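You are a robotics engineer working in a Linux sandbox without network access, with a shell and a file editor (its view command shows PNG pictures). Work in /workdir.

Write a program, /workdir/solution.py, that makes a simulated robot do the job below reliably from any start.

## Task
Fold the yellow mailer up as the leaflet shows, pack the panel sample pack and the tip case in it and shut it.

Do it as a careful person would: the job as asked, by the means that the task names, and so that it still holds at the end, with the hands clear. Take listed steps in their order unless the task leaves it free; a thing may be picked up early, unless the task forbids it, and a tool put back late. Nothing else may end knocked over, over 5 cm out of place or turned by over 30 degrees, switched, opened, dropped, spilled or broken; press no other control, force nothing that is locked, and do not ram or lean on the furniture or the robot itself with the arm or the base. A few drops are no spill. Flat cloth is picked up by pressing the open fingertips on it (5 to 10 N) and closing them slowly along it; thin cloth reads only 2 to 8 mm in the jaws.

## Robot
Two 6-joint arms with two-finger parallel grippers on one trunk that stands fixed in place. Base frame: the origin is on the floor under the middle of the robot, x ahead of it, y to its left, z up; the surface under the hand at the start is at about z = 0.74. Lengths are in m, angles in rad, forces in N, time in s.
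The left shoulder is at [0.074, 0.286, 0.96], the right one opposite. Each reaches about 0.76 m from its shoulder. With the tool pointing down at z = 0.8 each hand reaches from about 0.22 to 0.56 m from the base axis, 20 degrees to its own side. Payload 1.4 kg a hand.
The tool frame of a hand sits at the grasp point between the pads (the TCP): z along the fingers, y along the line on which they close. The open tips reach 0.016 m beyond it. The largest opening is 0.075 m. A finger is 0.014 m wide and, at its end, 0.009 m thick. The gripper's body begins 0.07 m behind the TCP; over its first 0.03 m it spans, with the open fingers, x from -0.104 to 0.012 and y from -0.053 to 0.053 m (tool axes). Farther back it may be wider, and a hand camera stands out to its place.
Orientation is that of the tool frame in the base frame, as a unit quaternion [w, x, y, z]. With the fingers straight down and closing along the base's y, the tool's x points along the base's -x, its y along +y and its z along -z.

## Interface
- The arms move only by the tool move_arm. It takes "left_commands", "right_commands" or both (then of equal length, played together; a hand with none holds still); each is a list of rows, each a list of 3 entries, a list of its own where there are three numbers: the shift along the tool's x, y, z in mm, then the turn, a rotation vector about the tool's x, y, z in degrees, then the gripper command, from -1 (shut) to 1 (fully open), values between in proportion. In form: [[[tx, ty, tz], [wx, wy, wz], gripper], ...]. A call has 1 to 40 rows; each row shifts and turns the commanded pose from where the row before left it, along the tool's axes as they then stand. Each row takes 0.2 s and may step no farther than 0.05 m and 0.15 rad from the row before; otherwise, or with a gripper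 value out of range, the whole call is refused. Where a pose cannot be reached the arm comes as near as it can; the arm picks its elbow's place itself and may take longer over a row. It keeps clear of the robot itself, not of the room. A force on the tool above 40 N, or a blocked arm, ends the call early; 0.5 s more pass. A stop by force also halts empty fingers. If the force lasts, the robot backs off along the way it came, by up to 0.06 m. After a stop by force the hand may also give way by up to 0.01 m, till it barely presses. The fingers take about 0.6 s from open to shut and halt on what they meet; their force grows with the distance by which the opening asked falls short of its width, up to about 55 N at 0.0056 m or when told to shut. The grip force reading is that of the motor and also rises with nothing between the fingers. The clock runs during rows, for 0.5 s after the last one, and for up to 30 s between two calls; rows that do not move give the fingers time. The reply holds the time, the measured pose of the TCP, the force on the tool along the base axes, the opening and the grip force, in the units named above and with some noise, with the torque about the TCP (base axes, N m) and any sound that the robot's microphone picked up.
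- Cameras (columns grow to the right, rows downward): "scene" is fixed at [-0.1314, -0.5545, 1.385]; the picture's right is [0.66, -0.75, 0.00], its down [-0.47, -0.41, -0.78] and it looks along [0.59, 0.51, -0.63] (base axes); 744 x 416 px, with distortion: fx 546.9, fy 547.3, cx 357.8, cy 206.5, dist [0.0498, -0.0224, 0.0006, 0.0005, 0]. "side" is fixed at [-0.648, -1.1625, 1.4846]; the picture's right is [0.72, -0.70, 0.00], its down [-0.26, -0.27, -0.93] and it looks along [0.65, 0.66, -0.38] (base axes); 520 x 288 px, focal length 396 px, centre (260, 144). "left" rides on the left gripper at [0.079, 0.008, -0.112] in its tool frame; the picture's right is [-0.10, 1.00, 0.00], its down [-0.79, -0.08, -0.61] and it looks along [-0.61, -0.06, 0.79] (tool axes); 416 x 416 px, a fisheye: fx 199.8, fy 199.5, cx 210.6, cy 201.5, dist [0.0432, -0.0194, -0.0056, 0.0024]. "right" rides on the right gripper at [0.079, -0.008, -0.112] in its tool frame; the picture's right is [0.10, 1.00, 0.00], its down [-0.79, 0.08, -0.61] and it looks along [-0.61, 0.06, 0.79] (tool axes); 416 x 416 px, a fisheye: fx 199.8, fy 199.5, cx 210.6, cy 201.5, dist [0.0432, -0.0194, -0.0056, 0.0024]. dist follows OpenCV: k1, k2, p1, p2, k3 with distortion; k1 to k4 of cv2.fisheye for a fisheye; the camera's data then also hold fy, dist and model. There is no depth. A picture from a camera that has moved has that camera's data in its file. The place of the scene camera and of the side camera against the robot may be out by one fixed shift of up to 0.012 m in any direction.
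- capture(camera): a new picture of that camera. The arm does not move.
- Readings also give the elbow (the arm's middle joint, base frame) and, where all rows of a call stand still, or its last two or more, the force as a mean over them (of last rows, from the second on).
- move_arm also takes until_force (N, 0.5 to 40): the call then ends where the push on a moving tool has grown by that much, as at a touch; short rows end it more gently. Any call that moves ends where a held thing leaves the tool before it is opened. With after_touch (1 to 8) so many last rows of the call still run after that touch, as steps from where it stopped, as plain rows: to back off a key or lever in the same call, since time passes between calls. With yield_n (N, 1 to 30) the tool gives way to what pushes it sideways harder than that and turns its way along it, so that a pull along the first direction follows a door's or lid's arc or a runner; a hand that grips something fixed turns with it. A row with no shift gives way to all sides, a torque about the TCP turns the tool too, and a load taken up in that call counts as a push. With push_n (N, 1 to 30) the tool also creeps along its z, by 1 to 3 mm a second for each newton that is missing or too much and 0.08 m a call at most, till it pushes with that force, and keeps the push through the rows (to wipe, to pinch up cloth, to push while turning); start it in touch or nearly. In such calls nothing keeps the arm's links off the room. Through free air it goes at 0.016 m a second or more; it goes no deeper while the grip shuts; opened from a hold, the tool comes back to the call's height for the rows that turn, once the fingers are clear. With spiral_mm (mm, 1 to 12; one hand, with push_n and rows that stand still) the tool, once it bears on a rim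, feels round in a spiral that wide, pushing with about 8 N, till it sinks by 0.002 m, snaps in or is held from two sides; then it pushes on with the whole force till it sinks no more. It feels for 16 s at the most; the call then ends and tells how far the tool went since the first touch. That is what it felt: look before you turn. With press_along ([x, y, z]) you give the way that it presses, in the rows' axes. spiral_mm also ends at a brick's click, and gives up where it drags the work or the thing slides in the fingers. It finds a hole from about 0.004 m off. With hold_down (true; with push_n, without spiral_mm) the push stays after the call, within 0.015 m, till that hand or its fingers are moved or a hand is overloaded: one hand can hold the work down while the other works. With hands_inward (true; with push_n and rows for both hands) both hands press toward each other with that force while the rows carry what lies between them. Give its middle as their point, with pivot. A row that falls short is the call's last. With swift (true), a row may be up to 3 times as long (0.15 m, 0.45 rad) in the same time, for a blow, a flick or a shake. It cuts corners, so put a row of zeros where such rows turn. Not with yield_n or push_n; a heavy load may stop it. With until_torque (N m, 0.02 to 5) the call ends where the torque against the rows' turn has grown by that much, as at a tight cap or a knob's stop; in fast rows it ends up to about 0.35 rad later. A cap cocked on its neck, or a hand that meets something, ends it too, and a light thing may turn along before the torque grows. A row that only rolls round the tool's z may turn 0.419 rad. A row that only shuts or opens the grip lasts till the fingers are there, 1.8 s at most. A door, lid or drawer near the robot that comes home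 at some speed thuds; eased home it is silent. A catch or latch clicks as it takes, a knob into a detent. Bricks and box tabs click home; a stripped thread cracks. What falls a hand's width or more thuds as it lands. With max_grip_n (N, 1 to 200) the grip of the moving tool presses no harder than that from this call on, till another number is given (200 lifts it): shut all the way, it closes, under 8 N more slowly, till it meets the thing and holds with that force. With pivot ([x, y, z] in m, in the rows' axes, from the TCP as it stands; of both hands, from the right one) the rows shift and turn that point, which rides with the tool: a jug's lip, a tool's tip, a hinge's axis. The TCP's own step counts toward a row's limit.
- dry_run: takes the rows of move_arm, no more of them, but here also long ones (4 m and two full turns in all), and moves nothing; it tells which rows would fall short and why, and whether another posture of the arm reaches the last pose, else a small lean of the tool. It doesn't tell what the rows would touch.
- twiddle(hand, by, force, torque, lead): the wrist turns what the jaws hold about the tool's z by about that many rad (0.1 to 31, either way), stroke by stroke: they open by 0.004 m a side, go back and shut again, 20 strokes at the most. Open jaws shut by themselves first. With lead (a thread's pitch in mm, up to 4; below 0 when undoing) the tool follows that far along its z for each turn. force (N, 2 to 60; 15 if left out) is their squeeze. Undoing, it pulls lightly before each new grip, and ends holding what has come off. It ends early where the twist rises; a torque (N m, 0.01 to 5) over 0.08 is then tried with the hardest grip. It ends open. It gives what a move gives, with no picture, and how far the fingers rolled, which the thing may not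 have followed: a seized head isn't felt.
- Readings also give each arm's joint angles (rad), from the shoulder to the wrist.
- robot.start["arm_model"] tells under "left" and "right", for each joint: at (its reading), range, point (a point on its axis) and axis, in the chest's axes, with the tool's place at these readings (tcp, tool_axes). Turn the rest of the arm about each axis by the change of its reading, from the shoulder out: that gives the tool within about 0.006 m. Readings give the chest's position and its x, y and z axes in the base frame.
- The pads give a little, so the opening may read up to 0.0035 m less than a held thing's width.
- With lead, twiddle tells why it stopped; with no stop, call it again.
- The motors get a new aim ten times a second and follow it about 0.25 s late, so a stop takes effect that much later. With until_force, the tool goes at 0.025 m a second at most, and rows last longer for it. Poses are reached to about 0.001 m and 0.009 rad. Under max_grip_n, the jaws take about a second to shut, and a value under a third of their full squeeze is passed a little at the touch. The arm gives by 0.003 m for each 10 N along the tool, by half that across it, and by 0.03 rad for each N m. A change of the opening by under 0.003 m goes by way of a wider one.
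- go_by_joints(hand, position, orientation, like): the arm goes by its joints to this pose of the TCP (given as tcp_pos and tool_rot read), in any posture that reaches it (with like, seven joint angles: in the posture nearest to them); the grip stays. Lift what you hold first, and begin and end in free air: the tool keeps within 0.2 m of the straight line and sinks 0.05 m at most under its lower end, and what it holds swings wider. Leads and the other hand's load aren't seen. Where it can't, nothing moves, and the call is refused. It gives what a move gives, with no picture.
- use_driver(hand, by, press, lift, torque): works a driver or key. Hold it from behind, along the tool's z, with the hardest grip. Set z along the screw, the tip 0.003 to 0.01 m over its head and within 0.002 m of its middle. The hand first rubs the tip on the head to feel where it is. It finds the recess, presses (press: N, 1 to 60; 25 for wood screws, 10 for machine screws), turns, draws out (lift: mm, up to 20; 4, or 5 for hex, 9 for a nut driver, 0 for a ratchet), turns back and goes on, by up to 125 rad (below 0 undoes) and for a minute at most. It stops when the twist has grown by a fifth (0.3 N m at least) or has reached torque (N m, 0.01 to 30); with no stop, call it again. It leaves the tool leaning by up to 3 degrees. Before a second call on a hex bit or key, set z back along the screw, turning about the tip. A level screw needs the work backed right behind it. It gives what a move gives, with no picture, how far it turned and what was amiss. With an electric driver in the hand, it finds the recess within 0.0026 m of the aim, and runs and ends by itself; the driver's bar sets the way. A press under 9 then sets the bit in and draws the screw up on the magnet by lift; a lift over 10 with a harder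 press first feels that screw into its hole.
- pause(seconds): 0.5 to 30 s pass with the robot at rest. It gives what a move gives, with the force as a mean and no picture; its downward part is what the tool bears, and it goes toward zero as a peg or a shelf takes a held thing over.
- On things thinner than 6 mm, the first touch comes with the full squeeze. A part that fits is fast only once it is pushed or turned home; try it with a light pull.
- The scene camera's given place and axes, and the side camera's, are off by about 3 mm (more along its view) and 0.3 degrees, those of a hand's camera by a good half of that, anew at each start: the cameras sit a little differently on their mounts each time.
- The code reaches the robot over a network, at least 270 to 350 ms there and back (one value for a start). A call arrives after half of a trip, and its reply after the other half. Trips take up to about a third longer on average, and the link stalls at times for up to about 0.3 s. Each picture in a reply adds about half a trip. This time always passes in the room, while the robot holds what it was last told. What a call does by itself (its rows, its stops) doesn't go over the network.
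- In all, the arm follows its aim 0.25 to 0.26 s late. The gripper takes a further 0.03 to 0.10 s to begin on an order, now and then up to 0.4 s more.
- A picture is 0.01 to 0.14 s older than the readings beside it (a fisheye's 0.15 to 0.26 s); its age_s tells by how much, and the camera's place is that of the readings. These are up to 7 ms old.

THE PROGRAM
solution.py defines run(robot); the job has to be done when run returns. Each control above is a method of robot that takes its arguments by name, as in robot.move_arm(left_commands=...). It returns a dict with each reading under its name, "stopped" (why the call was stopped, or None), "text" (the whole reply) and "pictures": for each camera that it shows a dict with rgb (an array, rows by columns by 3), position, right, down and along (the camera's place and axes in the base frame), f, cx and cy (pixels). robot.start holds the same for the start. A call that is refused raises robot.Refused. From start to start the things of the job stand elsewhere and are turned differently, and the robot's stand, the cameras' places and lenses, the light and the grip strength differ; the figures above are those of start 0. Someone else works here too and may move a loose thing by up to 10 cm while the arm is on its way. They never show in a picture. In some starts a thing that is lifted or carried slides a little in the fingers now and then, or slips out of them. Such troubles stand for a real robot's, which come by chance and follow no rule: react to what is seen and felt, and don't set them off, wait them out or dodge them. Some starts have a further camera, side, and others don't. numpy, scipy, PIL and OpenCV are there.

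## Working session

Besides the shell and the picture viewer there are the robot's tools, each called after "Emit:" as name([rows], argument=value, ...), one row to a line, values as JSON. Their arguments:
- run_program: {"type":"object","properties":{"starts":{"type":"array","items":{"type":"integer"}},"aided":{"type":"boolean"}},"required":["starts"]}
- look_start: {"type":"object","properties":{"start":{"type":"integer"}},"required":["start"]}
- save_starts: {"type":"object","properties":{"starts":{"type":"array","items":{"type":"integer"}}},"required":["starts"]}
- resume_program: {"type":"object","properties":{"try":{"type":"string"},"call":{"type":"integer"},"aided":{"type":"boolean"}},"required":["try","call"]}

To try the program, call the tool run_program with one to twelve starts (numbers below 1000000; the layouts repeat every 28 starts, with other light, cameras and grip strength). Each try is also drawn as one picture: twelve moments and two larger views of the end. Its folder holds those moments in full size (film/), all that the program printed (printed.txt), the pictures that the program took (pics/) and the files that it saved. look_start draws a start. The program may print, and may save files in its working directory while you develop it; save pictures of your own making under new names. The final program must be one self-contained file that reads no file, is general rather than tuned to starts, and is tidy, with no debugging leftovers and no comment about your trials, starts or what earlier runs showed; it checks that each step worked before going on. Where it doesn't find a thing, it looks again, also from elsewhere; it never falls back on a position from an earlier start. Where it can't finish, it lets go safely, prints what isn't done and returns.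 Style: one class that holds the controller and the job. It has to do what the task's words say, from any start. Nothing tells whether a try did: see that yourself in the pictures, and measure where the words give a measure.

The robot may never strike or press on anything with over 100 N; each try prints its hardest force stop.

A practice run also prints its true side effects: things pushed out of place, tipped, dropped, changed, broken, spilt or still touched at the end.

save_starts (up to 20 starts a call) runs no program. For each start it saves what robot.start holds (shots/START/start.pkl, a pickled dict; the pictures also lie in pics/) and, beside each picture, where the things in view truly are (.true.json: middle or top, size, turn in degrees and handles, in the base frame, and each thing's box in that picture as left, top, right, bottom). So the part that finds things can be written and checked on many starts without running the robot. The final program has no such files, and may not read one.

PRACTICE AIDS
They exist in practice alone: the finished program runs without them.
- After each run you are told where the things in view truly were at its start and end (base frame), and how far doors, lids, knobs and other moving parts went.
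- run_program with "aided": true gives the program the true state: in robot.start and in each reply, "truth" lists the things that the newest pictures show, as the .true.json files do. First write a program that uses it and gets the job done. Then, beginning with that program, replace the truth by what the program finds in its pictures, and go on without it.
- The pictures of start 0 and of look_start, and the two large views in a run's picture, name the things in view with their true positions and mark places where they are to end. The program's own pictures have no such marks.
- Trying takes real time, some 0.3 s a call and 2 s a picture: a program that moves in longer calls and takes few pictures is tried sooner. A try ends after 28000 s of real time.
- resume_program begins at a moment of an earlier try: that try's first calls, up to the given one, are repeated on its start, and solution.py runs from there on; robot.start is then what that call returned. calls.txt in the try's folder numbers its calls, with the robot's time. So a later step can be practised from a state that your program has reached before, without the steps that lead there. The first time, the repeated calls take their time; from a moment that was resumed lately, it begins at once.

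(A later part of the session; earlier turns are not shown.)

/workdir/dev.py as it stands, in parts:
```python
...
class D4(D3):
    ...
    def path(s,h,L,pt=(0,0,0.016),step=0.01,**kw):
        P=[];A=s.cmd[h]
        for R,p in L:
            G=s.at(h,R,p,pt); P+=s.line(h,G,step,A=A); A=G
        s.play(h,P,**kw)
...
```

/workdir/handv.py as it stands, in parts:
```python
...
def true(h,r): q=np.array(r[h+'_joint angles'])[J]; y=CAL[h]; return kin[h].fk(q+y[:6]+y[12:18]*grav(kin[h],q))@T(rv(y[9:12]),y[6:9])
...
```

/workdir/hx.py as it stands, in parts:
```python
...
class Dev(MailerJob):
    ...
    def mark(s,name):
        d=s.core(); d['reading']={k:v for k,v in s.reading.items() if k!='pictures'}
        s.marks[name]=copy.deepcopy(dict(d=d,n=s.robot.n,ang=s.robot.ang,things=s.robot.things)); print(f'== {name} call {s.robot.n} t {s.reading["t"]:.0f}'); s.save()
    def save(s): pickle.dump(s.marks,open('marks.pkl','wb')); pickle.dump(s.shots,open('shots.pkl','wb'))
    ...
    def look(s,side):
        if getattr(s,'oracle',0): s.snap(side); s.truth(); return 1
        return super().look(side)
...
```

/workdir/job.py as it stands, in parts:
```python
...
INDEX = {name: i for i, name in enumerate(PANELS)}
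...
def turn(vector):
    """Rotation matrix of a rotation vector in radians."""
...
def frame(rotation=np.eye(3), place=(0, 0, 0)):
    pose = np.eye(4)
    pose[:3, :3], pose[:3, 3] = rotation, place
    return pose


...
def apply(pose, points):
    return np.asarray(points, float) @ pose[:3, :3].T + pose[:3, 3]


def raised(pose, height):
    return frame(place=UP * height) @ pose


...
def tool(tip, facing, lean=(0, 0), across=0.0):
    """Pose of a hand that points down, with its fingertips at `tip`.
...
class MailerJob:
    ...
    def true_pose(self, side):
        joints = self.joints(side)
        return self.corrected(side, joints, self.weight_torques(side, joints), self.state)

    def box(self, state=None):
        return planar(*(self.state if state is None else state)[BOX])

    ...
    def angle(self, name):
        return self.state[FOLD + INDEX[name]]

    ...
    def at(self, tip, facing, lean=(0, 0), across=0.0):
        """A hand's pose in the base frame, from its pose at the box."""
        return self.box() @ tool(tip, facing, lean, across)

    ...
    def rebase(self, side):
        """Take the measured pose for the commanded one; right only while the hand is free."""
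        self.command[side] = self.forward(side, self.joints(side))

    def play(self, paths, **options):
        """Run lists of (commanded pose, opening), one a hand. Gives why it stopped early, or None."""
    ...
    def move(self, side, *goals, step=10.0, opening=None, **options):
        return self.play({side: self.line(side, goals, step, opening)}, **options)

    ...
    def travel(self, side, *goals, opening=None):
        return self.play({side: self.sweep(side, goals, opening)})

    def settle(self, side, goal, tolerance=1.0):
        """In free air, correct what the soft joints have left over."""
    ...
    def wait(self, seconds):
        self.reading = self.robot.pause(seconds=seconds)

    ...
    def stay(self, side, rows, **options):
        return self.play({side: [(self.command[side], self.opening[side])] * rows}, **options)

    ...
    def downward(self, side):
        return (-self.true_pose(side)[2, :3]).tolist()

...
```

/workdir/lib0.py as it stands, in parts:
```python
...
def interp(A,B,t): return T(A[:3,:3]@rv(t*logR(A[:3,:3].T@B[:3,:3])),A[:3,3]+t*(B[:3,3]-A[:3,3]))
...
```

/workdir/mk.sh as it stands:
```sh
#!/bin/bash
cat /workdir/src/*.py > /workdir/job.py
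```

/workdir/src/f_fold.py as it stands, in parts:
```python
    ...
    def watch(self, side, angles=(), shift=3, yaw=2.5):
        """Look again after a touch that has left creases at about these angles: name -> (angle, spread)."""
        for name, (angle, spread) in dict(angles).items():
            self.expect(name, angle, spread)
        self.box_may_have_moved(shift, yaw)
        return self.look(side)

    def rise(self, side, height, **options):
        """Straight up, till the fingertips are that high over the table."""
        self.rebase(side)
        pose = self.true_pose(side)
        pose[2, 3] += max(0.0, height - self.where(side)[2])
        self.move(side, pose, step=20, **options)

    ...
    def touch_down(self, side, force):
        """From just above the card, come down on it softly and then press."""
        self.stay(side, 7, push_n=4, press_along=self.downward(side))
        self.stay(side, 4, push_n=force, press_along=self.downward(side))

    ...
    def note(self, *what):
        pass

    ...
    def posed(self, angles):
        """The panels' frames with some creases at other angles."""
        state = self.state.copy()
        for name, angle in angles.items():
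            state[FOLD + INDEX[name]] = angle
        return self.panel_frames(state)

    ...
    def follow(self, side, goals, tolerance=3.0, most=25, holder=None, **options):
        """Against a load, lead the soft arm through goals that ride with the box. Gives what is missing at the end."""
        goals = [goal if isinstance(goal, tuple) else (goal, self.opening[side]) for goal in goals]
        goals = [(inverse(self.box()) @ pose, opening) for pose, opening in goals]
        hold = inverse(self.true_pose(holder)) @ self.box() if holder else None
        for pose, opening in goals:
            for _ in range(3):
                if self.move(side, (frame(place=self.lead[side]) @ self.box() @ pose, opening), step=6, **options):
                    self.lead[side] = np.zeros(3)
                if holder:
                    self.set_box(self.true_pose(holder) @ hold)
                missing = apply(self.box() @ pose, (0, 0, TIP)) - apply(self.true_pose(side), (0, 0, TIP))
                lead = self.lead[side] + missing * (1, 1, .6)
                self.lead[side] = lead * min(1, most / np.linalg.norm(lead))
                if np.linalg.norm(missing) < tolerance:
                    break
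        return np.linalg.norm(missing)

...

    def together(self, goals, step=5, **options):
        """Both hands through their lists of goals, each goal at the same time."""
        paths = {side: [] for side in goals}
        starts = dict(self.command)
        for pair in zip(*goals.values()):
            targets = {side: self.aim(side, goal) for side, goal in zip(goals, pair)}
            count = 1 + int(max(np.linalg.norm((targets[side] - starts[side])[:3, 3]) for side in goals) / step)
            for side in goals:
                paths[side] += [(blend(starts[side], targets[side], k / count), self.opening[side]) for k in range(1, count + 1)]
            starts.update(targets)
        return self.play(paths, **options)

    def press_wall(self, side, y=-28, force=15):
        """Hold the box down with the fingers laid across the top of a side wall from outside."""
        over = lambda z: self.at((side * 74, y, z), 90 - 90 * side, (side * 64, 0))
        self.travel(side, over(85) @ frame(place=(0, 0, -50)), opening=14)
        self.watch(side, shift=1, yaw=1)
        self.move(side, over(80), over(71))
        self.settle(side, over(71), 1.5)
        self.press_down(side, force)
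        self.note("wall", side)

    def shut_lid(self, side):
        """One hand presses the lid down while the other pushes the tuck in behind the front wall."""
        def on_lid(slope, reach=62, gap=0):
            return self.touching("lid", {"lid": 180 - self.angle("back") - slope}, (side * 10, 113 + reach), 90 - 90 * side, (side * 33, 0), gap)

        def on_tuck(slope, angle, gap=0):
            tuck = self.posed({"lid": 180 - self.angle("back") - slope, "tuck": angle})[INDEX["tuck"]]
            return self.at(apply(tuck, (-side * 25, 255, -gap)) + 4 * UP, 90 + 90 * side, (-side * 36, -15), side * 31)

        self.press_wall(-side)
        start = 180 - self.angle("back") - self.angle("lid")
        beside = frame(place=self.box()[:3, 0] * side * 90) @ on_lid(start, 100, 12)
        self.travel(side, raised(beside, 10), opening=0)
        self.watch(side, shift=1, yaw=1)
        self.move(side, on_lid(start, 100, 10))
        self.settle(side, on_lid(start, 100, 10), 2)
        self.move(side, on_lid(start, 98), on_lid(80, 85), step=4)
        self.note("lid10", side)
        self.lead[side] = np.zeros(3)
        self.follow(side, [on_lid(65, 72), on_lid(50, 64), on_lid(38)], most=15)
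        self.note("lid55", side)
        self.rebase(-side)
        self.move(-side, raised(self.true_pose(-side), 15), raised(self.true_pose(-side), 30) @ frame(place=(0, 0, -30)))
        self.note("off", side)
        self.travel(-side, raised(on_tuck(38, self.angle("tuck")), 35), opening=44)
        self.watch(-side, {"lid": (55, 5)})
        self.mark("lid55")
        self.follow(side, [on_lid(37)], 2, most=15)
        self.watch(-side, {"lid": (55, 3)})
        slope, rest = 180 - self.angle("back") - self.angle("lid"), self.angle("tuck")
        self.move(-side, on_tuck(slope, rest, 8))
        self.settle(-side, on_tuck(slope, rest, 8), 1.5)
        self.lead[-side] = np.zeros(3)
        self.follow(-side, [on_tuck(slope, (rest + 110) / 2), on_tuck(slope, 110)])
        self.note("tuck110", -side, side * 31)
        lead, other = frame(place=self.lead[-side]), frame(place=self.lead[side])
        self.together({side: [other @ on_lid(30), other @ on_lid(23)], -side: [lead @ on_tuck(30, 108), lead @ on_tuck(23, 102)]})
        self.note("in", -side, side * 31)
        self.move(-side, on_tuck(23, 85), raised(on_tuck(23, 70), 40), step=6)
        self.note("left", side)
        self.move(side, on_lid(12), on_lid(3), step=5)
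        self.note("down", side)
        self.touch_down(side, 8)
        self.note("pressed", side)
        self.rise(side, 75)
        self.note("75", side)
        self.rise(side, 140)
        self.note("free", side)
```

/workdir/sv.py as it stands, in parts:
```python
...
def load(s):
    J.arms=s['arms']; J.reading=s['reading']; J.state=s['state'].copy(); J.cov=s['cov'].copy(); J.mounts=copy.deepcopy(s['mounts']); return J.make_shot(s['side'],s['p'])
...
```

```bash
cd /workdir && python - <<'E'
s=open('src/f_fold.py').read()
s=s.replace("def press_wall(self, side, y=-28, force=15):","def press_wall(self, side, y=-34, force=10):")
s=s.replace("self.at((side * 74, y, z), 90 - 90 * side, (side * 64, 0))","self.at((side * 80, y, z), 90 - 90 * side, (side * 64, 0))")
s=s.replace("frame(place=(0, 0, -50)), opening=14)","frame(place=(0, 0, -50)), opening=0)")
s=s.replace('''        self.move(side, over(80), over(71))
        self.settle(side, over(71), 1.5)''','''        self.move(side, over(80), over(72))
        self.settle(side, over(72), 1.5)''')
a=s.index('''        self.lead[side] = np.zeros(3)
        self.follow(side, [on_lid(65, 72)'''); b=s.index("        self.travel(-side, raised(on_tuck(38")
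s=s[:a]+'''        self.move(side, on_lid(70, 80), on_lid(60, 75), step=4)
        self.note("lid28", side)
        self.rebase(-side)
        self.move(-side, raised(self.true_pose(-side), 12), raised(self.true_pose(-side), 20) @ frame(place=(0, 0, -50)))
        self.note("off", side)
        self.move(side, on_lid(48, 67), on_lid(37), step=4)
        self.note("lid55", side)
        self.lead[side] = np.zeros(3)
'''+s[b:]
open('src/f_fold.py','w').write(s)
E
./mk.sh
```

```text
(no output)
```

Emit:
resume_program(try="062_start24", call=524, aided=true)

```text
start 24: the program ran to its end; ended at 1068 s after 58 calls; force stops 2, the hardest at 40 N; side effects: sh knob was pushed out of place; sb box front is still touched; sb box left side is still touched; picture: runs/071_start24/film.png
truly, at the start (base frame, m): yellow mailer middle [0.398, -0.156, 0.741], turned -148.0 degrees; panel sample pack middle [0.55, 0.115, 0.749], turned 170.0 degrees; yellow mailer inside top [0.4, -0.159, 0.743], turned -148.0 degrees; tip case middle [0.737, -0.101, 0.748], turned 7.0 degrees; yellow mailer right back ear middle [0.35, -0.283, 0.741], turned to 0.0 degrees (shut 90.0, open 0.0); yellow mailer right outer wall middle [0.299, -0.219, 0.741], turned to -0.0 degrees (shut 90.0, open 0.0); yellow mailer right wall top middle [0.271, -0.236, 0.741], turned to 0.0 degrees (shut 90.0, open 0.0); yellow mailer right inner wall middle [0.243, -0.253, 0.741], turned to 0.0 degrees (shut 90.0, open 0.0); yellow mailer right lid wing middle [0.404, -0.349, 0.741], turned to 0.0 degrees (shut 90.0, open 0.0); yellow mailer back wall middle [0.443, -0.226, 0.741], turned to -0.0 degrees (shut 90.0, open 0.0); yellow mailer left front ear middle [0.446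, -0.028, 0.741], turned to -0.0 degrees (shut 90.0, open 0.0); yellow mailer lid middle [0.487, -0.295, 0.741], turned to -0.0 degrees (shut 90.0, open 0.0); yellow mailer right front ear middle [0.263, -0.144, 0.741], turned to -0.0 degrees (shut 90.0, open 0.0); yellow mailer front wall middle [0.354, -0.085, 0.741], turned to 0.0 degrees (shut 90.0, open 0.0); brake nut middle [0.223, -0.407, 0.747], turned -135.0 degrees; driver card middle [0.297, -0.46, 0.76], turned -130.0 degrees
truly, at the end (base frame, m): yellow mailer middle [0.232, -0.356, 0.762], turned -90.0 degrees; panel sample pack middle [0.55, 0.115, 0.749], turned 170.0 degrees; yellow mailer inside top [0.235, -0.356, 0.765], turned -90.0 degrees; tip case middle [0.737, -0.101, 0.748], turned 7.0 degrees; yellow mailer left wall top middle [0.209, -0.271, 0.817], turned to 82.0 degrees (shut 90.0, open 0.0); yellow mailer left outer wall middle [0.22, -0.267, 0.789], turned to 89.6 degrees (shut 90.0, open 0.0); yellow mailer lid middle [0.221, -0.356, 0.874], turned to 20.4 degrees (shut 90.0, open 0.0); yellow mailer left lid wing middle [0.206, -0.283, 0.86], turned to 101.8 degrees (shut 90.0, open 0.0); yellow mailer left front ear middle [0.193, -0.271, 0.776], turned to 89.5 degrees (shut 90.0, open 0.0); yellow mailer tuck flap middle [0.163, -0.356, 0.897], turned to 79.3 degrees (shut 90.0, open 0.0); yellow mailer back wall middle [0.27, -0.356, 0.81], turned to 91.3 degrees (shut 90.0, open 0.0); yellow mailer right lid wing middle [0.205, -0.43, 0.86], turned to 97.1 degrees (shut 90.0, open 0.0); yellow mailer front wall middle [0.171, -0.356, 0.768], turned to 90.1 degrees (shut 90.0, open 0.0); yellow mailer right wall top middle [0.209, -0.441, 0.817], turned to 87.6 degrees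 (shut 90.0, open 0.0); yellow mailer right back ear middle [0.248, -0.441, 0.799], turned to 89.5 degrees (shut 90.0, open 0.0); yellow mailer right inner wall middle [0.22, -0.437, 0.79], turned to 91.7 degrees (shut 90.0, open 0.0)
truly, parts that move: yellow mailer right back ear turns from 90 (shut) to 0 (open) degrees: 0 at the start, 0 to 0 on the way, 0 at the end; yellow mailer right outer wall turns from 90 (shut) to 0 (open) degrees: -0 at the start, -0 to -0 on the way, -0 at the end; yellow mailer right wall top turns from 90 (shut) to 0 (open) degrees: 0 at the start, 0 to 0 on the way, 0 at the end; yellow mailer right inner wall turns from 90 (shut) to 0 (open) degrees: 0 at the start, 0 to 0 on the way, 0 at the end; yellow mailer right lid wing turns from 90 (shut) to 0 (open) degrees: 0 at the start, 0 to 0 on the way, 0 at the end; yellow mailer back wall turns from 90 (shut) to 0 (open) degrees: -0 at the start, -0 to -0 on the way, -0 at the end; yellow mailer left front ear turns from 90 (shut) to 0 (open) degrees: -0 at the start, -0 to -0 on the way, -0 at the end; yellow mailer lid turns from 90 (shut) to 0 (open) degrees: -0 at the start, -0 to -0 on the way, -0 at the end
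wall w0 g39 #535 tip[-68 -30  61] ln[-69  -1] F[-3 -1  8] t+=88 fe-=91 tuck=66 o-=90
lid10 w0 g39 #543 tip[  7  61 149] ln[33 -1] F[1 5 3] lid=9 tuck=69 be-=91
lid28 w0 g38 #545 tip[  4  33 136] ln[34 -1] F[3 3 9] B=91 lid=19 tuck=72 be-=90
off w0 g38 #547 tip[  5  32 135] ln[34 -1] F[ 0 -1  2] dB[-32 -36 -24] tilt0 fe-=89 lid=7
lid55 w0 g39 #549 tip[  3  15 107] ln[34  0] F[1 5 0] dB[-32 -36 -24] tilt0 
== lid55 call 552 t 1002
  STOP#558 stopped in row 7 (left hand): the force on the tool passed its limit at 40 N (the readings are from after the 
  STOP#560 stopped in row 6 (left hand): the force on the tool passed its limit at 40 N (the readings are from after the 
  SHORT#560 left  row 6 (row 6: the arm would meet the other arm; short by 0.005 m and 0.017 rad)
  SHORT#563 left  row 2 (row 2: the arm would meet the other arm; short by 0.005 m and 0.0 rad)
  SHORT#564 left  row 1 (row 1: the arm would meet the other arm; short by 0.005 m and 0.0 rad)
  SHORT#565 left  row 1 (row 1: the arm would meet the other arm; short by 0.005 m and 0.0 rad)
  SHORT#566 left  row 1 (row 1: the arm would meet the other arm; short by 0.007 m and 0.0 rad)
tuck110 w44 g0 #567 tip[ -6  -8 164] ln[-36 -13] F[-2 -3  3] dB[51 -1 16] tilt6 lid=9 tuck=84
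in w44 g0 #569 tip[ -6 -13  85] ln[-45 -22] F[-2 -6  8] dB[87  4 21] tilt0 lid=32 F=86 tuck=80 w-=103
  SHORT#570 left  row 4 (row 4: the arm would meet the robot's body; short by 0.005 m and 0.0 rad)
left w0 g38 #571 tip[36 14 94] ln[29 -1] F[1 5 3] dB[86 -3 26] tilt0 
down w0 g38 #573 tip[30 11 76] ln[31 -2] F[ 3  4 19] dB[86 -3 26] tilt0 lid=38
pressed w0 g38 #576 tip[30 15 81] ln[31 -3] F[0 7 5] dB[86 -3 26] tilt0 
75 w0 g39 #578 tip[30 15 81] ln[31 -3] F[1 8 7] dB[86 -3 26] tilt0 
free w0 g38 #580 tip[ 34 -10 134] ln[29  4] F[ 1  1 -3] dB[79  7 26] tilt23 lid=20 F=90
later #582 dB[79  7 26] tilt23 
== shut call 582 t 1067
```

```bash
cd /workdir && for r in 062 063 065; do echo "--- $r"; cat runs/${r}_start24/printed.txt | cut -c1-130 | tail -14; done; ls runs/063_start24; cat runs/063_start24/solution.py | head -30
```

```text
--- 062
== open call 524 t 964
lid35 w53 g47 #530 tip[  7  15 134] ln[31 -4] F[ 1  3 10] dB[ -1 -25  -2] tilt1 t+=88 tuck=89
vee w52 g47 #532 tip[  7  16 132] ln[31 -7] F[ 0  1 12] dB[ -2 -26  -2] tilt1 tuck=93
lid57 w52 g46 #534 tip[  7  13 124] ln[ 36 -34] F[-1  1 13] dB[ -2 -26  -1] tilt0 lid=10 tuck=110
lid70 w52 g46 #536 tip[  7   8 116] ln[ 42 -48] F[ 0 -1 14] dB[ -1 -23  -1] tilt19 lid=52 tuck=98
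lid88 w65 g7 #538 tip[  5 -19  75] ln[ 32 -17] F[1 6 6] dB[ -1 -29  -1] tilt0 lid=33 tuck=95
pressed w66 g3 #540 tip[  5 -19  74] ln[ 32 -17] F[-1  0 14] dB[  0 -31   0] tilt1 lid=35 tuck=84
free w66 g0 #542 tip[  7 -43 117] ln[ 31 -10] F[ 1  3 -1] dB[  0 -79  -7] tilt6 lid=21 tuck=66
later #544 dB[  1 -78  -6] tilt6 
== shut call 544 t 1014
--- 063
tuck130 w38 g1 #530 tip[  9  41 146] ln[30  7] F[ 1 -1  7] dB[0 0 0] tilt2 t+=88 lid=10 tuck=116
pinched w4 g0 #533 tip[  7  61 141] ln[31  4] F[-1 -5  2] dB[-1 16  0] tilt41 lid=70 tuck=91
tuck w42 g0 #538 tip[ 10  62 193] ln[30  4] F[ 0 -6 -2] lid=38 tuck=80
== tuck call 538 t 998
lid25 w25 g0 #543 tip[ 10   8 150] ln[30  0] F[ 0 -3  0] 
lid55 w24 g0 #545 tip[  9 -25 118] ln[30  0] F[0 3 0] lid=59
lid75 w24 g0 #547 tip[  8 -34  91] ln[30  0] F[ 0 -1  3] lid=76 tuck=74
pressed w24 g0 #550 tip[  8 -35  68] ln[31  2] F[ 0 -5  9] lid=93 tuck=15
free w24 g0 #552 tip[  8 -29 143] ln[30  0] F[ 0  0 -2] lid=54 tuck=42
later #554 
== shut call 554 t 1044
--- 065
tuck115 w36 g3 #532 tip[  9  41 147] ln[31  7] F[ 1 -1  9] dB[0 0 0] tilt3 t+=88 lid=11 tuck=116
  STOP#533 stopped in row 4 (right hand): the held thing left the tool; the commanded pose is now the measured one
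tuck140 w33 g2 #534 tip[  7  43 136] ln[31  6] F[2 5 3] dB[0 5 0] tilt19 lid=42
  STOP#535 stopped in row 8 (right hand): the held thing left the tool; the commanded pose is now the measured one
pinched w14 g1 #537 tip[  6  56 127] ln[31  5] F[-1 -2  0] dB[ 1 26  1] tilt46 lid=81 tuck=93
tuck w41 g0 #542 tip[ 12  56 195] ln[29  2] F[ 0 -4 -2] lid=46 tuck=80
== tuck call 542 t 998
calls.txt
film
film.png
marks.pkl
pics
printed.txt
shots.pkl
solution.py
import sys; sys.path.insert(0,'/workdir')
from hx import *
def run(robot):
  d=Dev(robot,'062','open'); d.oracle=1
  try:
    d.pinch_tuck(1); d.mark('tuck')
    d.shut_lid(1); d.wait(20); d.note('later'); d.mark('shut')
  finally: d.save()
```

```bash
cd /workdir && python - <<'E'
s=open('src/f_fold.py').read()
i=s.index('    def together'); 
open('old_close.txt','w').write(s[i:])
s=s[:i]+'''    def shut_lid(self, side):
        """Astride the lid's front edge, one finger swings the lid down while the other keeps the tuck pushed in."""
        def spots(slope, tuck, ahead, behind):
            back = np.interp(slope, (88, 95), (87.5, 85))
            frames = self.posed({"back": back, "lid": 180 - back - slope, "tuck": tuck})
            return apply(frames[INDEX["tuck"]], (0, 217.6 + ahead, 0)), apply(frames[INDEX["lid"]], (0, 217.6 - behind, 0))

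        def jaws(place, pitch, opening):
            tilted = frame(turn((np.radians(pitch), 0, 0)), place)
            return self.box() @ tilted @ tool((0, -opening / 2, 3), 90 - 90 * side, (side * 25, 0)), opening

        def vee(slope, tuck, ahead, behind):
            front, rear = spots(slope, tuck, ahead, behind)
            return jaws(rear, np.degrees(np.arctan2(rear[2] - front[2], rear[1] - front[1])), np.linalg.norm(front - rear))

        start = 180 - self.angle("back") - self.angle("lid")
        over = lambda height: jaws(spots(start, 90, 0, 0)[1] + (0, 5, height), 0, 36)
        self.travel(side, frame(place=self.box()[:3, 0] * side * 110) @ over(40)[0], opening=36)
        self.watch(side, shift=1, yaw=1)
        self.move(side, over(35), over(20))
        self.settle(side, over(20)[0], 1.5)
        self.move(side, over(-5), vee(88, 100, 30, 9), step=4)
        self.note("e88", side)
        self.move(side, vee(75, 106, 30, 13), step=4)
        self.note("e75", side)
        self.move(side, vee(60, 110, 30, 18), vee(48, 112, 30, 22), step=4)
        self.note("e48", side)
        self.lead[side] = np.zeros(3)
        self.follow(side, [vee(36, 116, 30, 24)], 2, most=12)
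        self.note("e36", side)
        self.follow(side, [vee(24, 112, 30, 24)], 3, most=12)
        self.note("e24", side)
        self.move(side, jaws(spots(22, 90, 0, 24)[1], 25, 56), step=4)
        self.note("opened", side)
        self.move(side, *[jaws(spots(slope, 90, 0, 24)[1], 10, 62) for slope in (14, 4)], step=4)
        self.note("down", side)
        self.touch_down(side, 8)
        self.note("pressed", side)
        self.rise(side, 75)
        self.note("75", side)
        self.rise(side, 140)
        self.note("free", side)
'''
open('src/f_fold.py','w').write(s)
E
./mk.sh
```

```text
(no output)
```

Emit:
resume_program(try="062_start24", call=524, aided=true)

```text
start 24: the program ran to its end; ended at 1026 s after 29 calls; force stops 0; side effects: none; picture: runs/072_start24/film.png
truly, at the start (base frame, m): yellow mailer middle [0.398, -0.156, 0.741], turned -148.0 degrees; panel sample pack middle [0.55, 0.115, 0.749], turned 170.0 degrees; yellow mailer inside top [0.4, -0.159, 0.743], turned -148.0 degrees; tip case middle [0.737, -0.101, 0.748], turned 7.0 degrees; yellow mailer right back ear middle [0.35, -0.283, 0.741], turned to 0.0 degrees (shut 90.0, open 0.0); yellow mailer right outer wall middle [0.299, -0.219, 0.741], turned to -0.0 degrees (shut 90.0, open 0.0); yellow mailer right wall top middle [0.271, -0.236, 0.741], turned to 0.0 degrees (shut 90.0, open 0.0); yellow mailer right inner wall middle [0.243, -0.253, 0.741], turned to 0.0 degrees (shut 90.0, open 0.0); yellow mailer right lid wing middle [0.404, -0.349, 0.741], turned to 0.0 degrees (shut 90.0, open 0.0); yellow mailer back wall middle [0.443, -0.226, 0.741], turned to -0.0 degrees (shut 90.0, open 0.0); yellow mailer left front ear middle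 [0.446, -0.028, 0.741], turned to -0.0 degrees (shut 90.0, open 0.0); yellow mailer lid middle [0.487, -0.295, 0.741], turned to -0.0 degrees (shut 90.0, open 0.0); yellow mailer right front ear middle [0.263, -0.144, 0.741], turned to -0.0 degrees (shut 90.0, open 0.0); yellow mailer front wall middle [0.354, -0.085, 0.741], turned to 0.0 degrees (shut 90.0, open 0.0); brake nut middle [0.223, -0.407, 0.747], turned -135.0 degrees; driver card middle [0.297, -0.46, 0.76], turned -130.0 degrees
truly, at the end (base frame, m): yellow mailer middle [0.392, -0.191, 0.741], turned -78.0 degrees; panel sample pack middle [0.55, 0.115, 0.749], turned 170.0 degrees; tip case middle [0.737, -0.101, 0.748], turned 7.0 degrees; yellow mailer tuck flap middle [0.343, -0.202, 0.858], turned to 63.6 degrees (shut 90.0, open 0.0); yellow mailer lid middle [0.405, -0.188, 0.834], turned to 48.9 degrees (shut 90.0, open 0.0); yellow mailer right lid wing middle [0.407, -0.263, 0.818], turned to 97.5 degrees (shut 90.0, open 0.0); yellow mailer front wall middle [0.337, -0.203, 0.771], turned to 84.4 degrees (shut 90.0, open 0.0); yellow mailer left lid wing middle [0.376, -0.12, 0.819], turned to 101.7 degrees (shut 90.0, open 0.0); yellow mailer right wall top middle [0.411, -0.274, 0.801], turned to 87.8 degrees (shut 90.0, open 0.0); yellow mailer right front ear middle [0.378, -0.281, 0.772], turned to 89.4 degrees (shut 90.0, open 0.0); yellow mailer left wall top middle [0.374, -0.108, 0.801], turned to 81.7 degrees (shut 90.0, open 0.0); yellow mailer right inner wall middle [0.41, -0.27, 0.772], turned to 91.5 degrees (shut 90.0, open 0.0); yellow mailer right outer wall middle [0.411, -0.277, 0.771], turned to 89.5 degrees (shut 90.0, open 0.0); yellow mailer back wall middle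 [0.445, -0.179, 0.771], turned to 90.9 degrees (shut 90.0, open 0.0); yellow mailer left outer wall middle [0.374, -0.104, 0.771], turned to 89.6 degrees (shut 90.0, open 0.0); brake nut middle [0.223, -0.407, 0.747], turned -135.0 degrees
truly, parts that move: yellow mailer right back ear turns from 90 (shut) to 0 (open) degrees: 0 at the start, 0 to 0 on the way, 0 at the end; yellow mailer right outer wall turns from 90 (shut) to 0 (open) degrees: -0 at the start, -0 to -0 on the way, -0 at the end; yellow mailer right wall top turns from 90 (shut) to 0 (open) degrees: 0 at the start, 0 to 0 on the way, 0 at the end; yellow mailer right inner wall turns from 90 (shut) to 0 (open) degrees: 0 at the start, 0 to 0 on the way, 0 at the end; yellow mailer right lid wing turns from 90 (shut) to 0 (open) degrees: 0 at the start, 0 to 0 on the way, 0 at the end; yellow mailer back wall turns from 90 (shut) to 0 (open) degrees: -0 at the start, -0 to -0 on the way, -0 at the end; yellow mailer left front ear turns from 90 (shut) to 0 (open) degrees: -0 at the start, -0 to -0 on the way, -0 at the end; yellow mailer lid turns from 90 (shut) to 0 (open) degrees: -0 at the start, -0 to -0 on the way, -0 at the end
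e88 w32 g0 #531 tip[ -1  43 162] ln[25  6] F[ 0 -5  0] t+=88 lid=5 tuck=99
e75 w31 g2 #533 tip[ -1  25 152] ln[25 -6] F[1 4 2] B=87 lid=13 tuck=111
e48 w32 g3 #535 tip[ -1 -14 121] ln[ 26 -20] F[1 0 5] B=90 lid=38 tuck=116
e36 w32 g3 #537 tip[ -1 -23 103] ln[ 29 -31] F[ 1 -2  4] dB[0 3 0] tilt0 lid=53
e24 w30 g1 #540 tip[  0 -30  88] ln[ 32 -42] F[ 0 -1  4] dB[0 8 0] tilt0 lid=65 tuck=107
opened w56 g1 #542 tip[ -2 -36  87] ln[ 28 -27] F[ 0 -3  2] dB[0 8 0] tilt0 lid=62 tuck=83
down w62 g0 #544 tip[ -2 -46  69] ln[ 26 -12] F[1 0 6] dB[0 8 0] tilt0 lid=80 tuck=62
pressed w62 g0 #547 tip[ -1 -47  64] ln[ 26 -12] F[ 0 -1  8] dB[0 8 0] tilt0 lid=83 tuck=48
75 w62 g0 #549 tip[ -1 -47  72] ln[ 26 -12] F[ 0  1 -1] dB[0 8 0] tilt2 lid=79 tuck=63
free w62 g0 #551 tip[ -1 -51 137] ln[ 25 -11] F[-1  2 -1] dB[0 8 0] tilt0 lid=49
later #553 dB[0 8 0] tilt0 
== shut call 553 t 1026
```

```bash
cd /workdir && python - <<'E'
s=open('src/f_fold.py').read()
a=s.index('        self.follow(side, [vee(24, 112'); b=s.index('        self.note("down", side)\n        self.touch_down(side, 8)')
s=s[:a]+'''        self.follow(side, [vee(25, 114, 30, 24)], 3, most=12)
        self.note("e25", side)
        self.follow(side, [vee(15, 102, 22, 27)], 3, most=12)
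        self.note("e15", side)
        self.move(side, jaws(spots(11, 90, 0, 27)[1], 25, 58), step=4)
        self.note("opened", side)
        self.move(side, jaws(spots(3, 90, 0, 27)[1], 10, 64), step=4)
'''+s[b:]
open('src/f_fold.py','w').write(s)
E
./mk.sh
```

```text
(no output)
```

Emit:
resume_program(try="062_start24", call=524, aided=true)

```text
start 24: the program ran to its end; ended at 1029 s after 34 calls; force stops 0; side effects: none; picture: runs/073_start24/film.png
truly, at the start (base frame, m): yellow mailer middle [0.398, -0.156, 0.741], turned -148.0 degrees; panel sample pack middle [0.55, 0.115, 0.749], turned 170.0 degrees; yellow mailer inside top [0.4, -0.159, 0.743], turned -148.0 degrees; tip case middle [0.737, -0.101, 0.748], turned 7.0 degrees; yellow mailer right back ear middle [0.35, -0.283, 0.741], turned to 0.0 degrees (shut 90.0, open 0.0); yellow mailer right outer wall middle [0.299, -0.219, 0.741], turned to -0.0 degrees (shut 90.0, open 0.0); yellow mailer right wall top middle [0.271, -0.236, 0.741], turned to 0.0 degrees (shut 90.0, open 0.0); yellow mailer right inner wall middle [0.243, -0.253, 0.741], turned to 0.0 degrees (shut 90.0, open 0.0); yellow mailer right lid wing middle [0.404, -0.349, 0.741], turned to 0.0 degrees (shut 90.0, open 0.0); yellow mailer back wall middle [0.443, -0.226, 0.741], turned to -0.0 degrees (shut 90.0, open 0.0); yellow mailer left front ear middle [0.446, -0.028, 0.741], turned to -0.0 degrees (shut 90.0, open 0.0); yellow mailer lid middle [0.487, -0.295, 0.741], turned to -0.0 degrees (shut 90.0, open 0.0); yellow mailer right front ear middle [0.263, -0.144, 0.741], turned to -0.0 degrees (shut 90.0, open 0.0); yellow mailer front wall middle [0.354, -0.085, 0.741], turned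 to 0.0 degrees (shut 90.0, open 0.0); brake nut middle [0.223, -0.407, 0.747], turned -135.0 degrees; driver card middle [0.297, -0.46, 0.76], turned -130.0 degrees
truly, at the end (base frame, m): yellow mailer middle [0.362, -0.201, 0.741], turned -78.0 degrees; panel sample pack middle [0.55, 0.115, 0.749], turned 170.0 degrees; yellow mailer inside top [0.366, -0.2, 0.743], turned -78.0 degrees; tip case middle [0.737, -0.101, 0.748], turned 7.0 degrees; yellow mailer tuck flap middle [0.323, -0.209, 0.859], turned to 79.5 degrees (shut 90.0, open 0.0); yellow mailer lid middle [0.38, -0.197, 0.837], turned to 46.9 degrees (shut 90.0, open 0.0); yellow mailer right lid wing middle [0.38, -0.273, 0.823], turned to 97.4 degrees (shut 90.0, open 0.0); yellow mailer left lid wing middle [0.351, -0.129, 0.823], turned to 101.6 degrees (shut 90.0, open 0.0); yellow mailer right wall top middle [0.379, -0.284, 0.801], turned to 87.8 degrees (shut 90.0, open 0.0); yellow mailer front wall middle [0.306, -0.212, 0.771], turned to 83.5 degrees (shut 90.0, open 0.0); yellow mailer left wall top middle [0.345, -0.117, 0.801], turned to 81.7 degrees (shut 90.0, open 0.0); yellow mailer right front ear middle [0.346, -0.291, 0.772], turned to 89.5 degrees (shut 90.0, open 0.0); yellow mailer right inner wall middle [0.379, -0.28, 0.772], turned to 91.5 degrees (shut 90.0, open 0.0); yellow mailer right outer wall middle [0.38, -0.287, 0.771], turned to 89.5 degrees (shut 90.0, open 0.0); yellow mailer back wall middle [0.416, -0.19, 0.771], turned to 88.3 degrees (shut 90.0, open 0.0); yellow mailer left front ear middle [0.312, -0.124, 0.772], turned to 89.5 degrees (shut 90.0, open 0.0)
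truly, parts that move: yellow mailer right back ear turns from 90 (shut) to 0 (open) degrees: 0 at the start, 0 to 0 on the way, 0 at the end; yellow mailer right outer wall turns from 90 (shut) to 0 (open) degrees: -0 at the start, -0 to -0 on the way, -0 at the end; yellow mailer right wall top turns from 90 (shut) to 0 (open) degrees: 0 at the start, 0 to 0 on the way, 0 at the end; yellow mailer right inner wall turns from 90 (shut) to 0 (open) degrees: 0 at the start, 0 to 0 on the way, 0 at the end; yellow mailer right lid wing turns from 90 (shut) to 0 (open) degrees: 0 at the start, 0 to 0 on the way, 0 at the end; yellow mailer back wall turns from 90 (shut) to 0 (open) degrees: -0 at the start, -0 to -0 on the way, -0 at the end; yellow mailer left front ear turns from 90 (shut) to 0 (open) degrees: -0 at the start, -0 to -0 on the way, -0 at the end; yellow mailer lid turns from 90 (shut) to 0 (open) degrees: -0 at the start, -0 to -0 on the way, -0 at the end
e88 w33 g0 #530 tip[ -2  43 162] ln[25  6] F[ 1 -5  1] t+=88 lid=5 tuck=100
e75 w32 g1 #532 tip[ -1  25 151] ln[25 -6] F[0 4 4] B=87 lid=13 tuck=112
e48 w32 g2 #534 tip[ -2 -12 122] ln[ 27 -21] F[1 1 4] B=88 lid=40 tuck=116
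e36 w32 g3 #537 tip[ -1 -22 103] ln[ 29 -31] F[-1 -1  2] lid=56
  STOP#538 stopped in row 1 (right hand): the held thing left the tool; the commanded pose is now the measured one
e25 w32 g2 #541 tip[  0 -32  85] ln[ 33 -42] F[-2  0  0] dB[-1  2  0] tilt1 lid=68 tuck=114
e15 w33 g0 #545 tip[  1 -35  73] ln[ 29 -29] F[ 1 -2 -1] dB[1 7 1] tilt0 lid=80 tuck=94
opened w58 g0 #547 tip[  0 -35  74] ln[ 29 -29] F[-1  1  7] dB[1 6 1] tilt8 lid=73 tuck=95
down w64 g0 #549 tip[  1 -40  67] ln[ 27 -14] F[0 0 3] dB[  2 -11   1] tilt1 lid=79 tuck=94
pressed w63 g0 #552 tip[  1 -39  66] ln[ 27 -14] F[0 1 9] dB[  2 -11   1] tilt0 
75 w64 g1 #554 tip[  1 -47  70] ln[ 26 -12] F[ 1  1 -1] dB[  2 -19   0] tilt0 lid=78
free w64 g0 #556 tip[  2 -53 136] ln[ 26 -10] F[ 0  0 -2] dB[  3 -23   0] tilt0 lid=47 tuck=80
later #558 dB[  3 -23   0] tilt0 
== shut call 558 t 1029
```

```bash
cd /workdir && python - <<'E'
s=open('src/f_fold.py').read()
a=s.index('        self.follow(side, [vee(15, 102'); b=s.index('        self.note("down", side)\n        self.touch_down(side, 8)')
s=s[:a]+'''        self.move(side, vee(16, 102, 16, 30), step=3)
        self.note("e16", side)
        self.move(side, jaws(spots(12, 90, 0, 30)[1], 2, 48), jaws(spots(10, 90, 0, 30)[1], 2, 62), step=4)
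        self.note("opened", side)
        self.move(side, jaws(spots(3, 90, 0, 30)[1], 2, 62), step=4)
'''+s[b:]
open('src/f_fold.py','w').write(s)
E
./mk.sh
```

```text
(no output)
```

Emit:
resume_program(try="062_start24", call=524, aided=true)

```text
start 24: the program ran to its end; ended at 1029 s after 34 calls; force stops 0; side effects: none; picture: runs/074_start24/film.png
truly, at the start (base frame, m): yellow mailer middle [0.398, -0.156, 0.741], turned -148.0 degrees; panel sample pack middle [0.55, 0.115, 0.749], turned 170.0 degrees; yellow mailer inside top [0.4, -0.159, 0.743], turned -148.0 degrees; tip case middle [0.737, -0.101, 0.748], turned 7.0 degrees; yellow mailer right back ear middle [0.35, -0.283, 0.741], turned to 0.0 degrees (shut 90.0, open 0.0); yellow mailer right outer wall middle [0.299, -0.219, 0.741], turned to -0.0 degrees (shut 90.0, open 0.0); yellow mailer right wall top middle [0.271, -0.236, 0.741], turned to 0.0 degrees (shut 90.0, open 0.0); yellow mailer right inner wall middle [0.243, -0.253, 0.741], turned to 0.0 degrees (shut 90.0, open 0.0); yellow mailer right lid wing middle [0.404, -0.349, 0.741], turned to 0.0 degrees (shut 90.0, open 0.0); yellow mailer back wall middle [0.443, -0.226, 0.741], turned to -0.0 degrees (shut 90.0, open 0.0); yellow mailer left front ear middle [0.446, -0.028, 0.741], turned to -0.0 degrees (shut 90.0, open 0.0); yellow mailer lid middle [0.487, -0.295, 0.741], turned to -0.0 degrees (shut 90.0, open 0.0); yellow mailer right front ear middle [0.263, -0.144, 0.741], turned to -0.0 degrees (shut 90.0, open 0.0); yellow mailer front wall middle [0.354, -0.085, 0.741], turned to 0.0 degrees (shut 90.0, open 0.0); brake nut middle [0.223, -0.407, 0.747], turned -135.0 degrees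; driver card middle [0.297, -0.46, 0.76], turned -130.0 degrees
truly, at the end (base frame, m): yellow mailer middle [0.392, -0.191, 0.741], turned -78.0 degrees; panel sample pack middle [0.55, 0.115, 0.749], turned 170.0 degrees; tip case middle [0.737, -0.101, 0.748], turned 7.0 degrees; yellow mailer tuck flap middle [0.343, -0.202, 0.811], turned to 97.1 degrees (shut 90.0, open 0.0); yellow mailer lid middle [0.397, -0.19, 0.818], turned to 70.9 degrees (shut 90.0, open 0.0); yellow mailer front wall middle [0.336, -0.203, 0.771], turned to 84.3 degrees (shut 90.0, open 0.0); yellow mailer right lid wing middle [0.405, -0.264, 0.798], turned to 97.5 degrees (shut 90.0, open 0.0); yellow mailer right wall top middle [0.409, -0.275, 0.801], turned to 87.8 degrees (shut 90.0, open 0.0); yellow mailer left lid wing middle [0.374, -0.121, 0.799], turned to 101.7 degrees (shut 90.0, open 0.0); yellow mailer right front ear middle [0.377, -0.282, 0.772], turned to 89.4 degrees (shut 90.0, open 0.0); yellow mailer left wall top middle [0.374, -0.108, 0.801], turned to 81.7 degrees (shut 90.0, open 0.0); yellow mailer right inner wall middle [0.409, -0.271, 0.772], turned to 91.5 degrees (shut 90.0, open 0.0); yellow mailer right outer wall middle [0.41, -0.278, 0.771], turned to 89.5 degrees (shut 90.0, open 0.0); yellow mailer left front ear middle [0.341, -0.115, 0.772], turned to 89.4 degrees (shut 90.0, open 0.0); yellow mailer back wall middle [0.445, -0.18, 0.771], turned to 89.3 degrees (shut 90.0, open 0.0); yellow mailer left outer wall middle [0.373, -0.105, 0.771], turned to 89.6 degrees (shut 90.0, open 0.0)
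truly, parts that move: yellow mailer right back ear turns from 90 (shut) to 0 (open) degrees: 0 at the start, 0 to 0 on the way, 0 at the end; yellow mailer right outer wall turns from 90 (shut) to 0 (open) degrees: -0 at the start, -0 to -0 on the way, -0 at the end; yellow mailer right wall top turns from 90 (shut) to 0 (open) degrees: 0 at the start, 0 to 0 on the way, 0 at the end; yellow mailer right inner wall turns from 90 (shut) to 0 (open) degrees: 0 at the start, 0 to 0 on the way, 0 at the end; yellow mailer right lid wing turns from 90 (shut) to 0 (open) degrees: 0 at the start, 0 to 0 on the way, 0 at the end; yellow mailer back wall turns from 90 (shut) to 0 (open) degrees: -0 at the start, -0 to -0 on the way, -0 at the end; yellow mailer left front ear turns from 90 (shut) to 0 (open) degrees: -0 at the start, -0 to -0 on the way, -0 at the end; yellow mailer lid turns from 90 (shut) to 0 (open) degrees: -0 at the start, -0 to -0 on the way, -0 at the end
e88 w32 g0 #532 tip[  1  43 162] ln[25  6] F[ 0 -4  0] t+=88 lid=5 tuck=100
e75 w32 g1 #534 tip[ -1  27 153] ln[25 -6] F[0 4 3] B=86 lid=13 tuck=110
e48 w32 g4 #536 tip[ -1 -13 120] ln[ 26 -20] F[ 0 -1  6] B=89 lid=40 tuck=116
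  STOP#538 stopped in row 1 (right hand): the held thing left the tool; the commanded pose is now the measured one
e36 w32 g2 #539 tip[  0 -22 103] ln[ 29 -32] F[1 0 2] dB[0 4 0] tilt0 lid=54
  STOP#540 stopped in row 1 (right hand): the held thing left the tool; the commanded pose is now the measured one
e25 w32 g2 #543 tip[ -1 -31  85] ln[ 33 -43] F[ 0  0 -1] dB[0 4 0] tilt1 lid=68 tuck=114
e16 w33 g0 #545 tip[ -1 -31  81] ln[ 26 -16] F[ 1 -3  0] dB[0 8 0] tilt0 lid=74 tuck=97
opened w62 g1 #547 tip[ -2 -39  78] ln[25 -4] F[1 5 0] dB[0 8 0] tilt0 lid=77
down w62 g1 #549 tip[ -1 -40  70] ln[25 -4] F[ 1 -1  4] dB[0 8 0] tilt0 lid=83 tuck=93
pressed w62 g0 #552 tip[ -2 -40  60] ln[25 -4] F[1 1 2] dB[0 8 0] tilt0 lid=92 tuck=87
75 w62 g0 #554 tip[  0 -47  73] ln[25 -2] F[0 3 0] dB[0 8 0] tilt0 lid=83 tuck=93
free w62 g0 #556 tip[ -1 -49 140] ln[25 -2] F[ 0  0 -3] dB[0 8 0] tilt0 lid=71 tuck=97
later #558 dB[0 8 0] tilt0 
== shut call 558 t 1028
```

```bash
cd /workdir && cat > solution.py <<'E'
import sys; sys.path.insert(0,'/workdir')
from hx import *
def run(robot):
  d=Dev(robot,'074','shut'); d.oracle=1
  def jaws(place,pitch,opening): return d.box()@frame(turn((np.radians(pitch),0,0)),place)@tool((0,-opening/2,3),0,(25,0)),opening
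  try:
    d.look(1); d.rebase(1)
    d.move(1,jaws((0,-22,105),20,60),jaws((0,-22,66),20,60),step=5); d.note('near',1)
    d.stay(1,15,push_n=6,press_along=d.downward(1)); d.note('6N',1)
    d.stay(1,10,push_n=18,press_along=d.downward(1)); d.note('18N',1)
    d.stay(1,4,push_n=10,press_along=d.downward(1))
    c=d.command[1]
    for w in (50,42,34):
      d.play({1:[(c@frame(place=(0,-(60-w)/2,0)),w)]*4}); d.note('w%d'%w,1)
    d.wait(30); d.note('30s',1)
    d.play({1:[(c,60)]*4}); d.note('open',1)
    d.rise(1,120); d.note('free',1); d.mark('again')
  finally: d.save()
E
```

```text
(no output)
```

Emit:
resume_program(try="074_start24", call=558, aided=true)

```text
start 24: the program ran to its end; ended at 1085 s after 21 calls; force stops 0; side effects: none; picture: runs/075_start24/film.png
truly, at the start (base frame, m): yellow mailer middle [0.398, -0.156, 0.741], turned -148.0 degrees; panel sample pack middle [0.55, 0.115, 0.749], turned 170.0 degrees; yellow mailer inside top [0.4, -0.159, 0.743], turned -148.0 degrees; tip case middle [0.737, -0.101, 0.748], turned 7.0 degrees; yellow mailer right back ear middle [0.35, -0.283, 0.741], turned to 0.0 degrees (shut 90.0, open 0.0); yellow mailer right outer wall middle [0.299, -0.219, 0.741], turned to -0.0 degrees (shut 90.0, open 0.0); yellow mailer right wall top middle [0.271, -0.236, 0.741], turned to 0.0 degrees (shut 90.0, open 0.0); yellow mailer right inner wall middle [0.243, -0.253, 0.741], turned to 0.0 degrees (shut 90.0, open 0.0); yellow mailer right lid wing middle [0.404, -0.349, 0.741], turned to 0.0 degrees (shut 90.0, open 0.0); yellow mailer back wall middle [0.443, -0.226, 0.741], turned to -0.0 degrees (shut 90.0, open 0.0); yellow mailer left front ear middle [0.446,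 -0.028, 0.741], turned to -0.0 degrees (shut 90.0, open 0.0); yellow mailer lid middle [0.487, -0.295, 0.741], turned to -0.0 degrees (shut 90.0, open 0.0); yellow mailer right front ear middle [0.263, -0.144, 0.741], turned to -0.0 degrees (shut 90.0, open 0.0); yellow mailer front wall middle [0.354, -0.085, 0.741], turned to 0.0 degrees (shut 90.0, open 0.0); brake nut middle [0.223, -0.407, 0.747], turned -135.0 degrees; driver card middle [0.297, -0.46, 0.76], turned -130.0 degrees
truly, at the end (base frame, m): yellow mailer middle [0.397, -0.189, 0.741], turned -78.0 degrees; panel sample pack middle [0.55, 0.115, 0.749], turned 170.0 degrees; tip case middle [0.737, -0.101, 0.748], turned 7.0 degrees; yellow mailer tuck flap middle [0.351, -0.199, 0.79], turned to 89.9 degrees (shut 90.0, open 0.0); yellow mailer lid middle [0.405, -0.187, 0.808], turned to 88.1 degrees (shut 90.0, open 0.0); yellow mailer front wall middle [0.344, -0.2, 0.771], turned to 91.3 degrees (shut 90.0, open 0.0); yellow mailer right wall top middle [0.414, -0.273, 0.801], turned to 87.2 degrees (shut 90.0, open 0.0); yellow mailer right lid wing middle [0.417, -0.261, 0.787], turned to 97.4 degrees (shut 90.0, open 0.0); yellow mailer right inner wall middle [0.414, -0.269, 0.772], turned to 92.0 degrees (shut 90.0, open 0.0); yellow mailer left wall top middle [0.379, -0.106, 0.801], turned to 81.6 degrees (shut 90.0, open 0.0); yellow mailer left lid wing middle [0.387, -0.117, 0.787], turned to 101.7 degrees (shut 90.0, open 0.0); yellow mailer right outer wall middle [0.415, -0.276, 0.771], turned to 89.5 degrees (shut 90.0, open 0.0); yellow mailer left inner wall middle [0.38, -0.11, 0.773], turned to 97.6 degrees (shut 90.0, open 0.0); yellow mailer back wall middle [0.453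, -0.177, 0.771], turned to 83.3 degrees (shut 90.0, open 0.0); yellow mailer right back ear middle [0.447, -0.265, 0.772], turned to 89.6 degrees (shut 90.0, open 0.0); yellow mailer left outer wall middle [0.378, -0.103, 0.771], turned to 89.6 degrees (shut 90.0, open 0.0)
truly, parts that move: yellow mailer right back ear turns from 90 (shut) to 0 (open) degrees: 0 at the start, 0 to 0 on the way, 0 at the end; yellow mailer right outer wall turns from 90 (shut) to 0 (open) degrees: -0 at the start, -0 to -0 on the way, -0 at the end; yellow mailer right wall top turns from 90 (shut) to 0 (open) degrees: 0 at the start, 0 to 0 on the way, 0 at the end; yellow mailer right inner wall turns from 90 (shut) to 0 (open) degrees: 0 at the start, 0 to 0 on the way, 0 at the end; yellow mailer right lid wing turns from 90 (shut) to 0 (open) degrees: 0 at the start, 0 to 0 on the way, 0 at the end; yellow mailer back wall turns from 90 (shut) to 0 (open) degrees: -0 at the start, -0 to -0 on the way, -0 at the end; yellow mailer left front ear turns from 90 (shut) to 0 (open) degrees: -0 at the start, -0 to -0 on the way, -0 at the end; yellow mailer lid turns from 90 (shut) to 0 (open) degrees: -0 at the start, -0 to -0 on the way, -0 at the end
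near w60 g0 #562 tip[  1 -51  57] ln[ 26 -20] F[ 0 -1  3] lid=88 tuck=90
6N w60 g0 #564 tip[  1 -48  49] ln[ 26 -20] F[ 0 -7 11] B=86 lid=96 tuck=83
18N w60 g0 #566 tip[  0 -45  47] ln[ 27 -21] F[ 3 -8 15] B=83 lid=100 tuck=79
w50 w50 g0 #569 tip[  0 -40  49] ln[ 27 -21] F[  3 -11  20] 
w42 w43 g5 #571 tip[  0 -34  50] ln[ 27 -22] F[ 2 -6 10] dB[0 4 0] tilt0 F=91
w34 w37 g15 #573 tip[  0 -36  50] ln[ 27 -20] F[  3 -13  24] dB[0 4 0] tilt0 B=88 lid=94 tuck=85
30s w37 g12 #575 tip[ -1 -35  51] ln[ 27 -21] F[  4 -11  23] dB[-1  6  0] tilt0 
open w60 g1 #577 tip[ -1 -38  48] ln[ 27 -23] F[2 0 7] dB[-1  6  0] tilt0 B=83 lid=99 tuck=79
free w60 g0 #579 tip[ -1 -46 113] ln[ 26 -20] F[ 0 -1 -2] dB[-1  5  0] tilt0 lid=88 tuck=90
== again call 579 t 1084
```

```bash
cd /workdir && python - <<'E'
import cv2,glob
f=sorted(glob.glob('runs/075_start24/pics/*scene.png'))
ims=[cv2.resize(cv2.imread(x)[150:350,220:460],None,fx=2,fy=2,interpolation=cv2.INTER_CUBIC) for x in (f[0],f[-1])]
import numpy as np
cv2.imwrite('v/m.png',np.hstack(ims))
E
python - <<'E'
import json,glob
f=sorted(glob.glob('/workdir/shots/24/pics/*scene.true.json'))[0]
for t in json.load(open(f))[:5] if isinstance(json.load(open(f)),list) else [json.load(open(f))]: print(str(t)[:700])
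E
```

```text
{'time_s': 0.0, 'things': [{'name': 'yellow mailer', 'centre': [0.398, -0.156, 0.741], 'size': [0.176, 0.108, 0.003], 'yaw': -148.0, 'tilt': 0, 'foot_top_z': [0.74, 0.743], 'box': [235, 216, 363, 303]}, {'name': 'panel sample pack', 'centre': [0.55, 0.115, 0.749], 'size': [0.066, 0.044, 0.018], 'yaw': 170.0, 'tilt': 0, 'foot_top_z': [0.74, 0.758], 'box': [336, 144, 369, 164]}, {'name': 'yellow mailer inside', 'top': [0.4, -0.159, 0.743], 'size': [0.132, 0.081], 'yaw': -148.0}, {'name': 'tip case', 'centre': [0.737, -0.101, 0.748], 'size': [0.104, 0.026, 0.017], 'yaw': 7.0, 'tilt': 0, 'foot_top_z': [0.74, 0.757], 'box': [452, 189, 510, 216]}, {'name': 'yellow mailer right back ear', 'centre':
```

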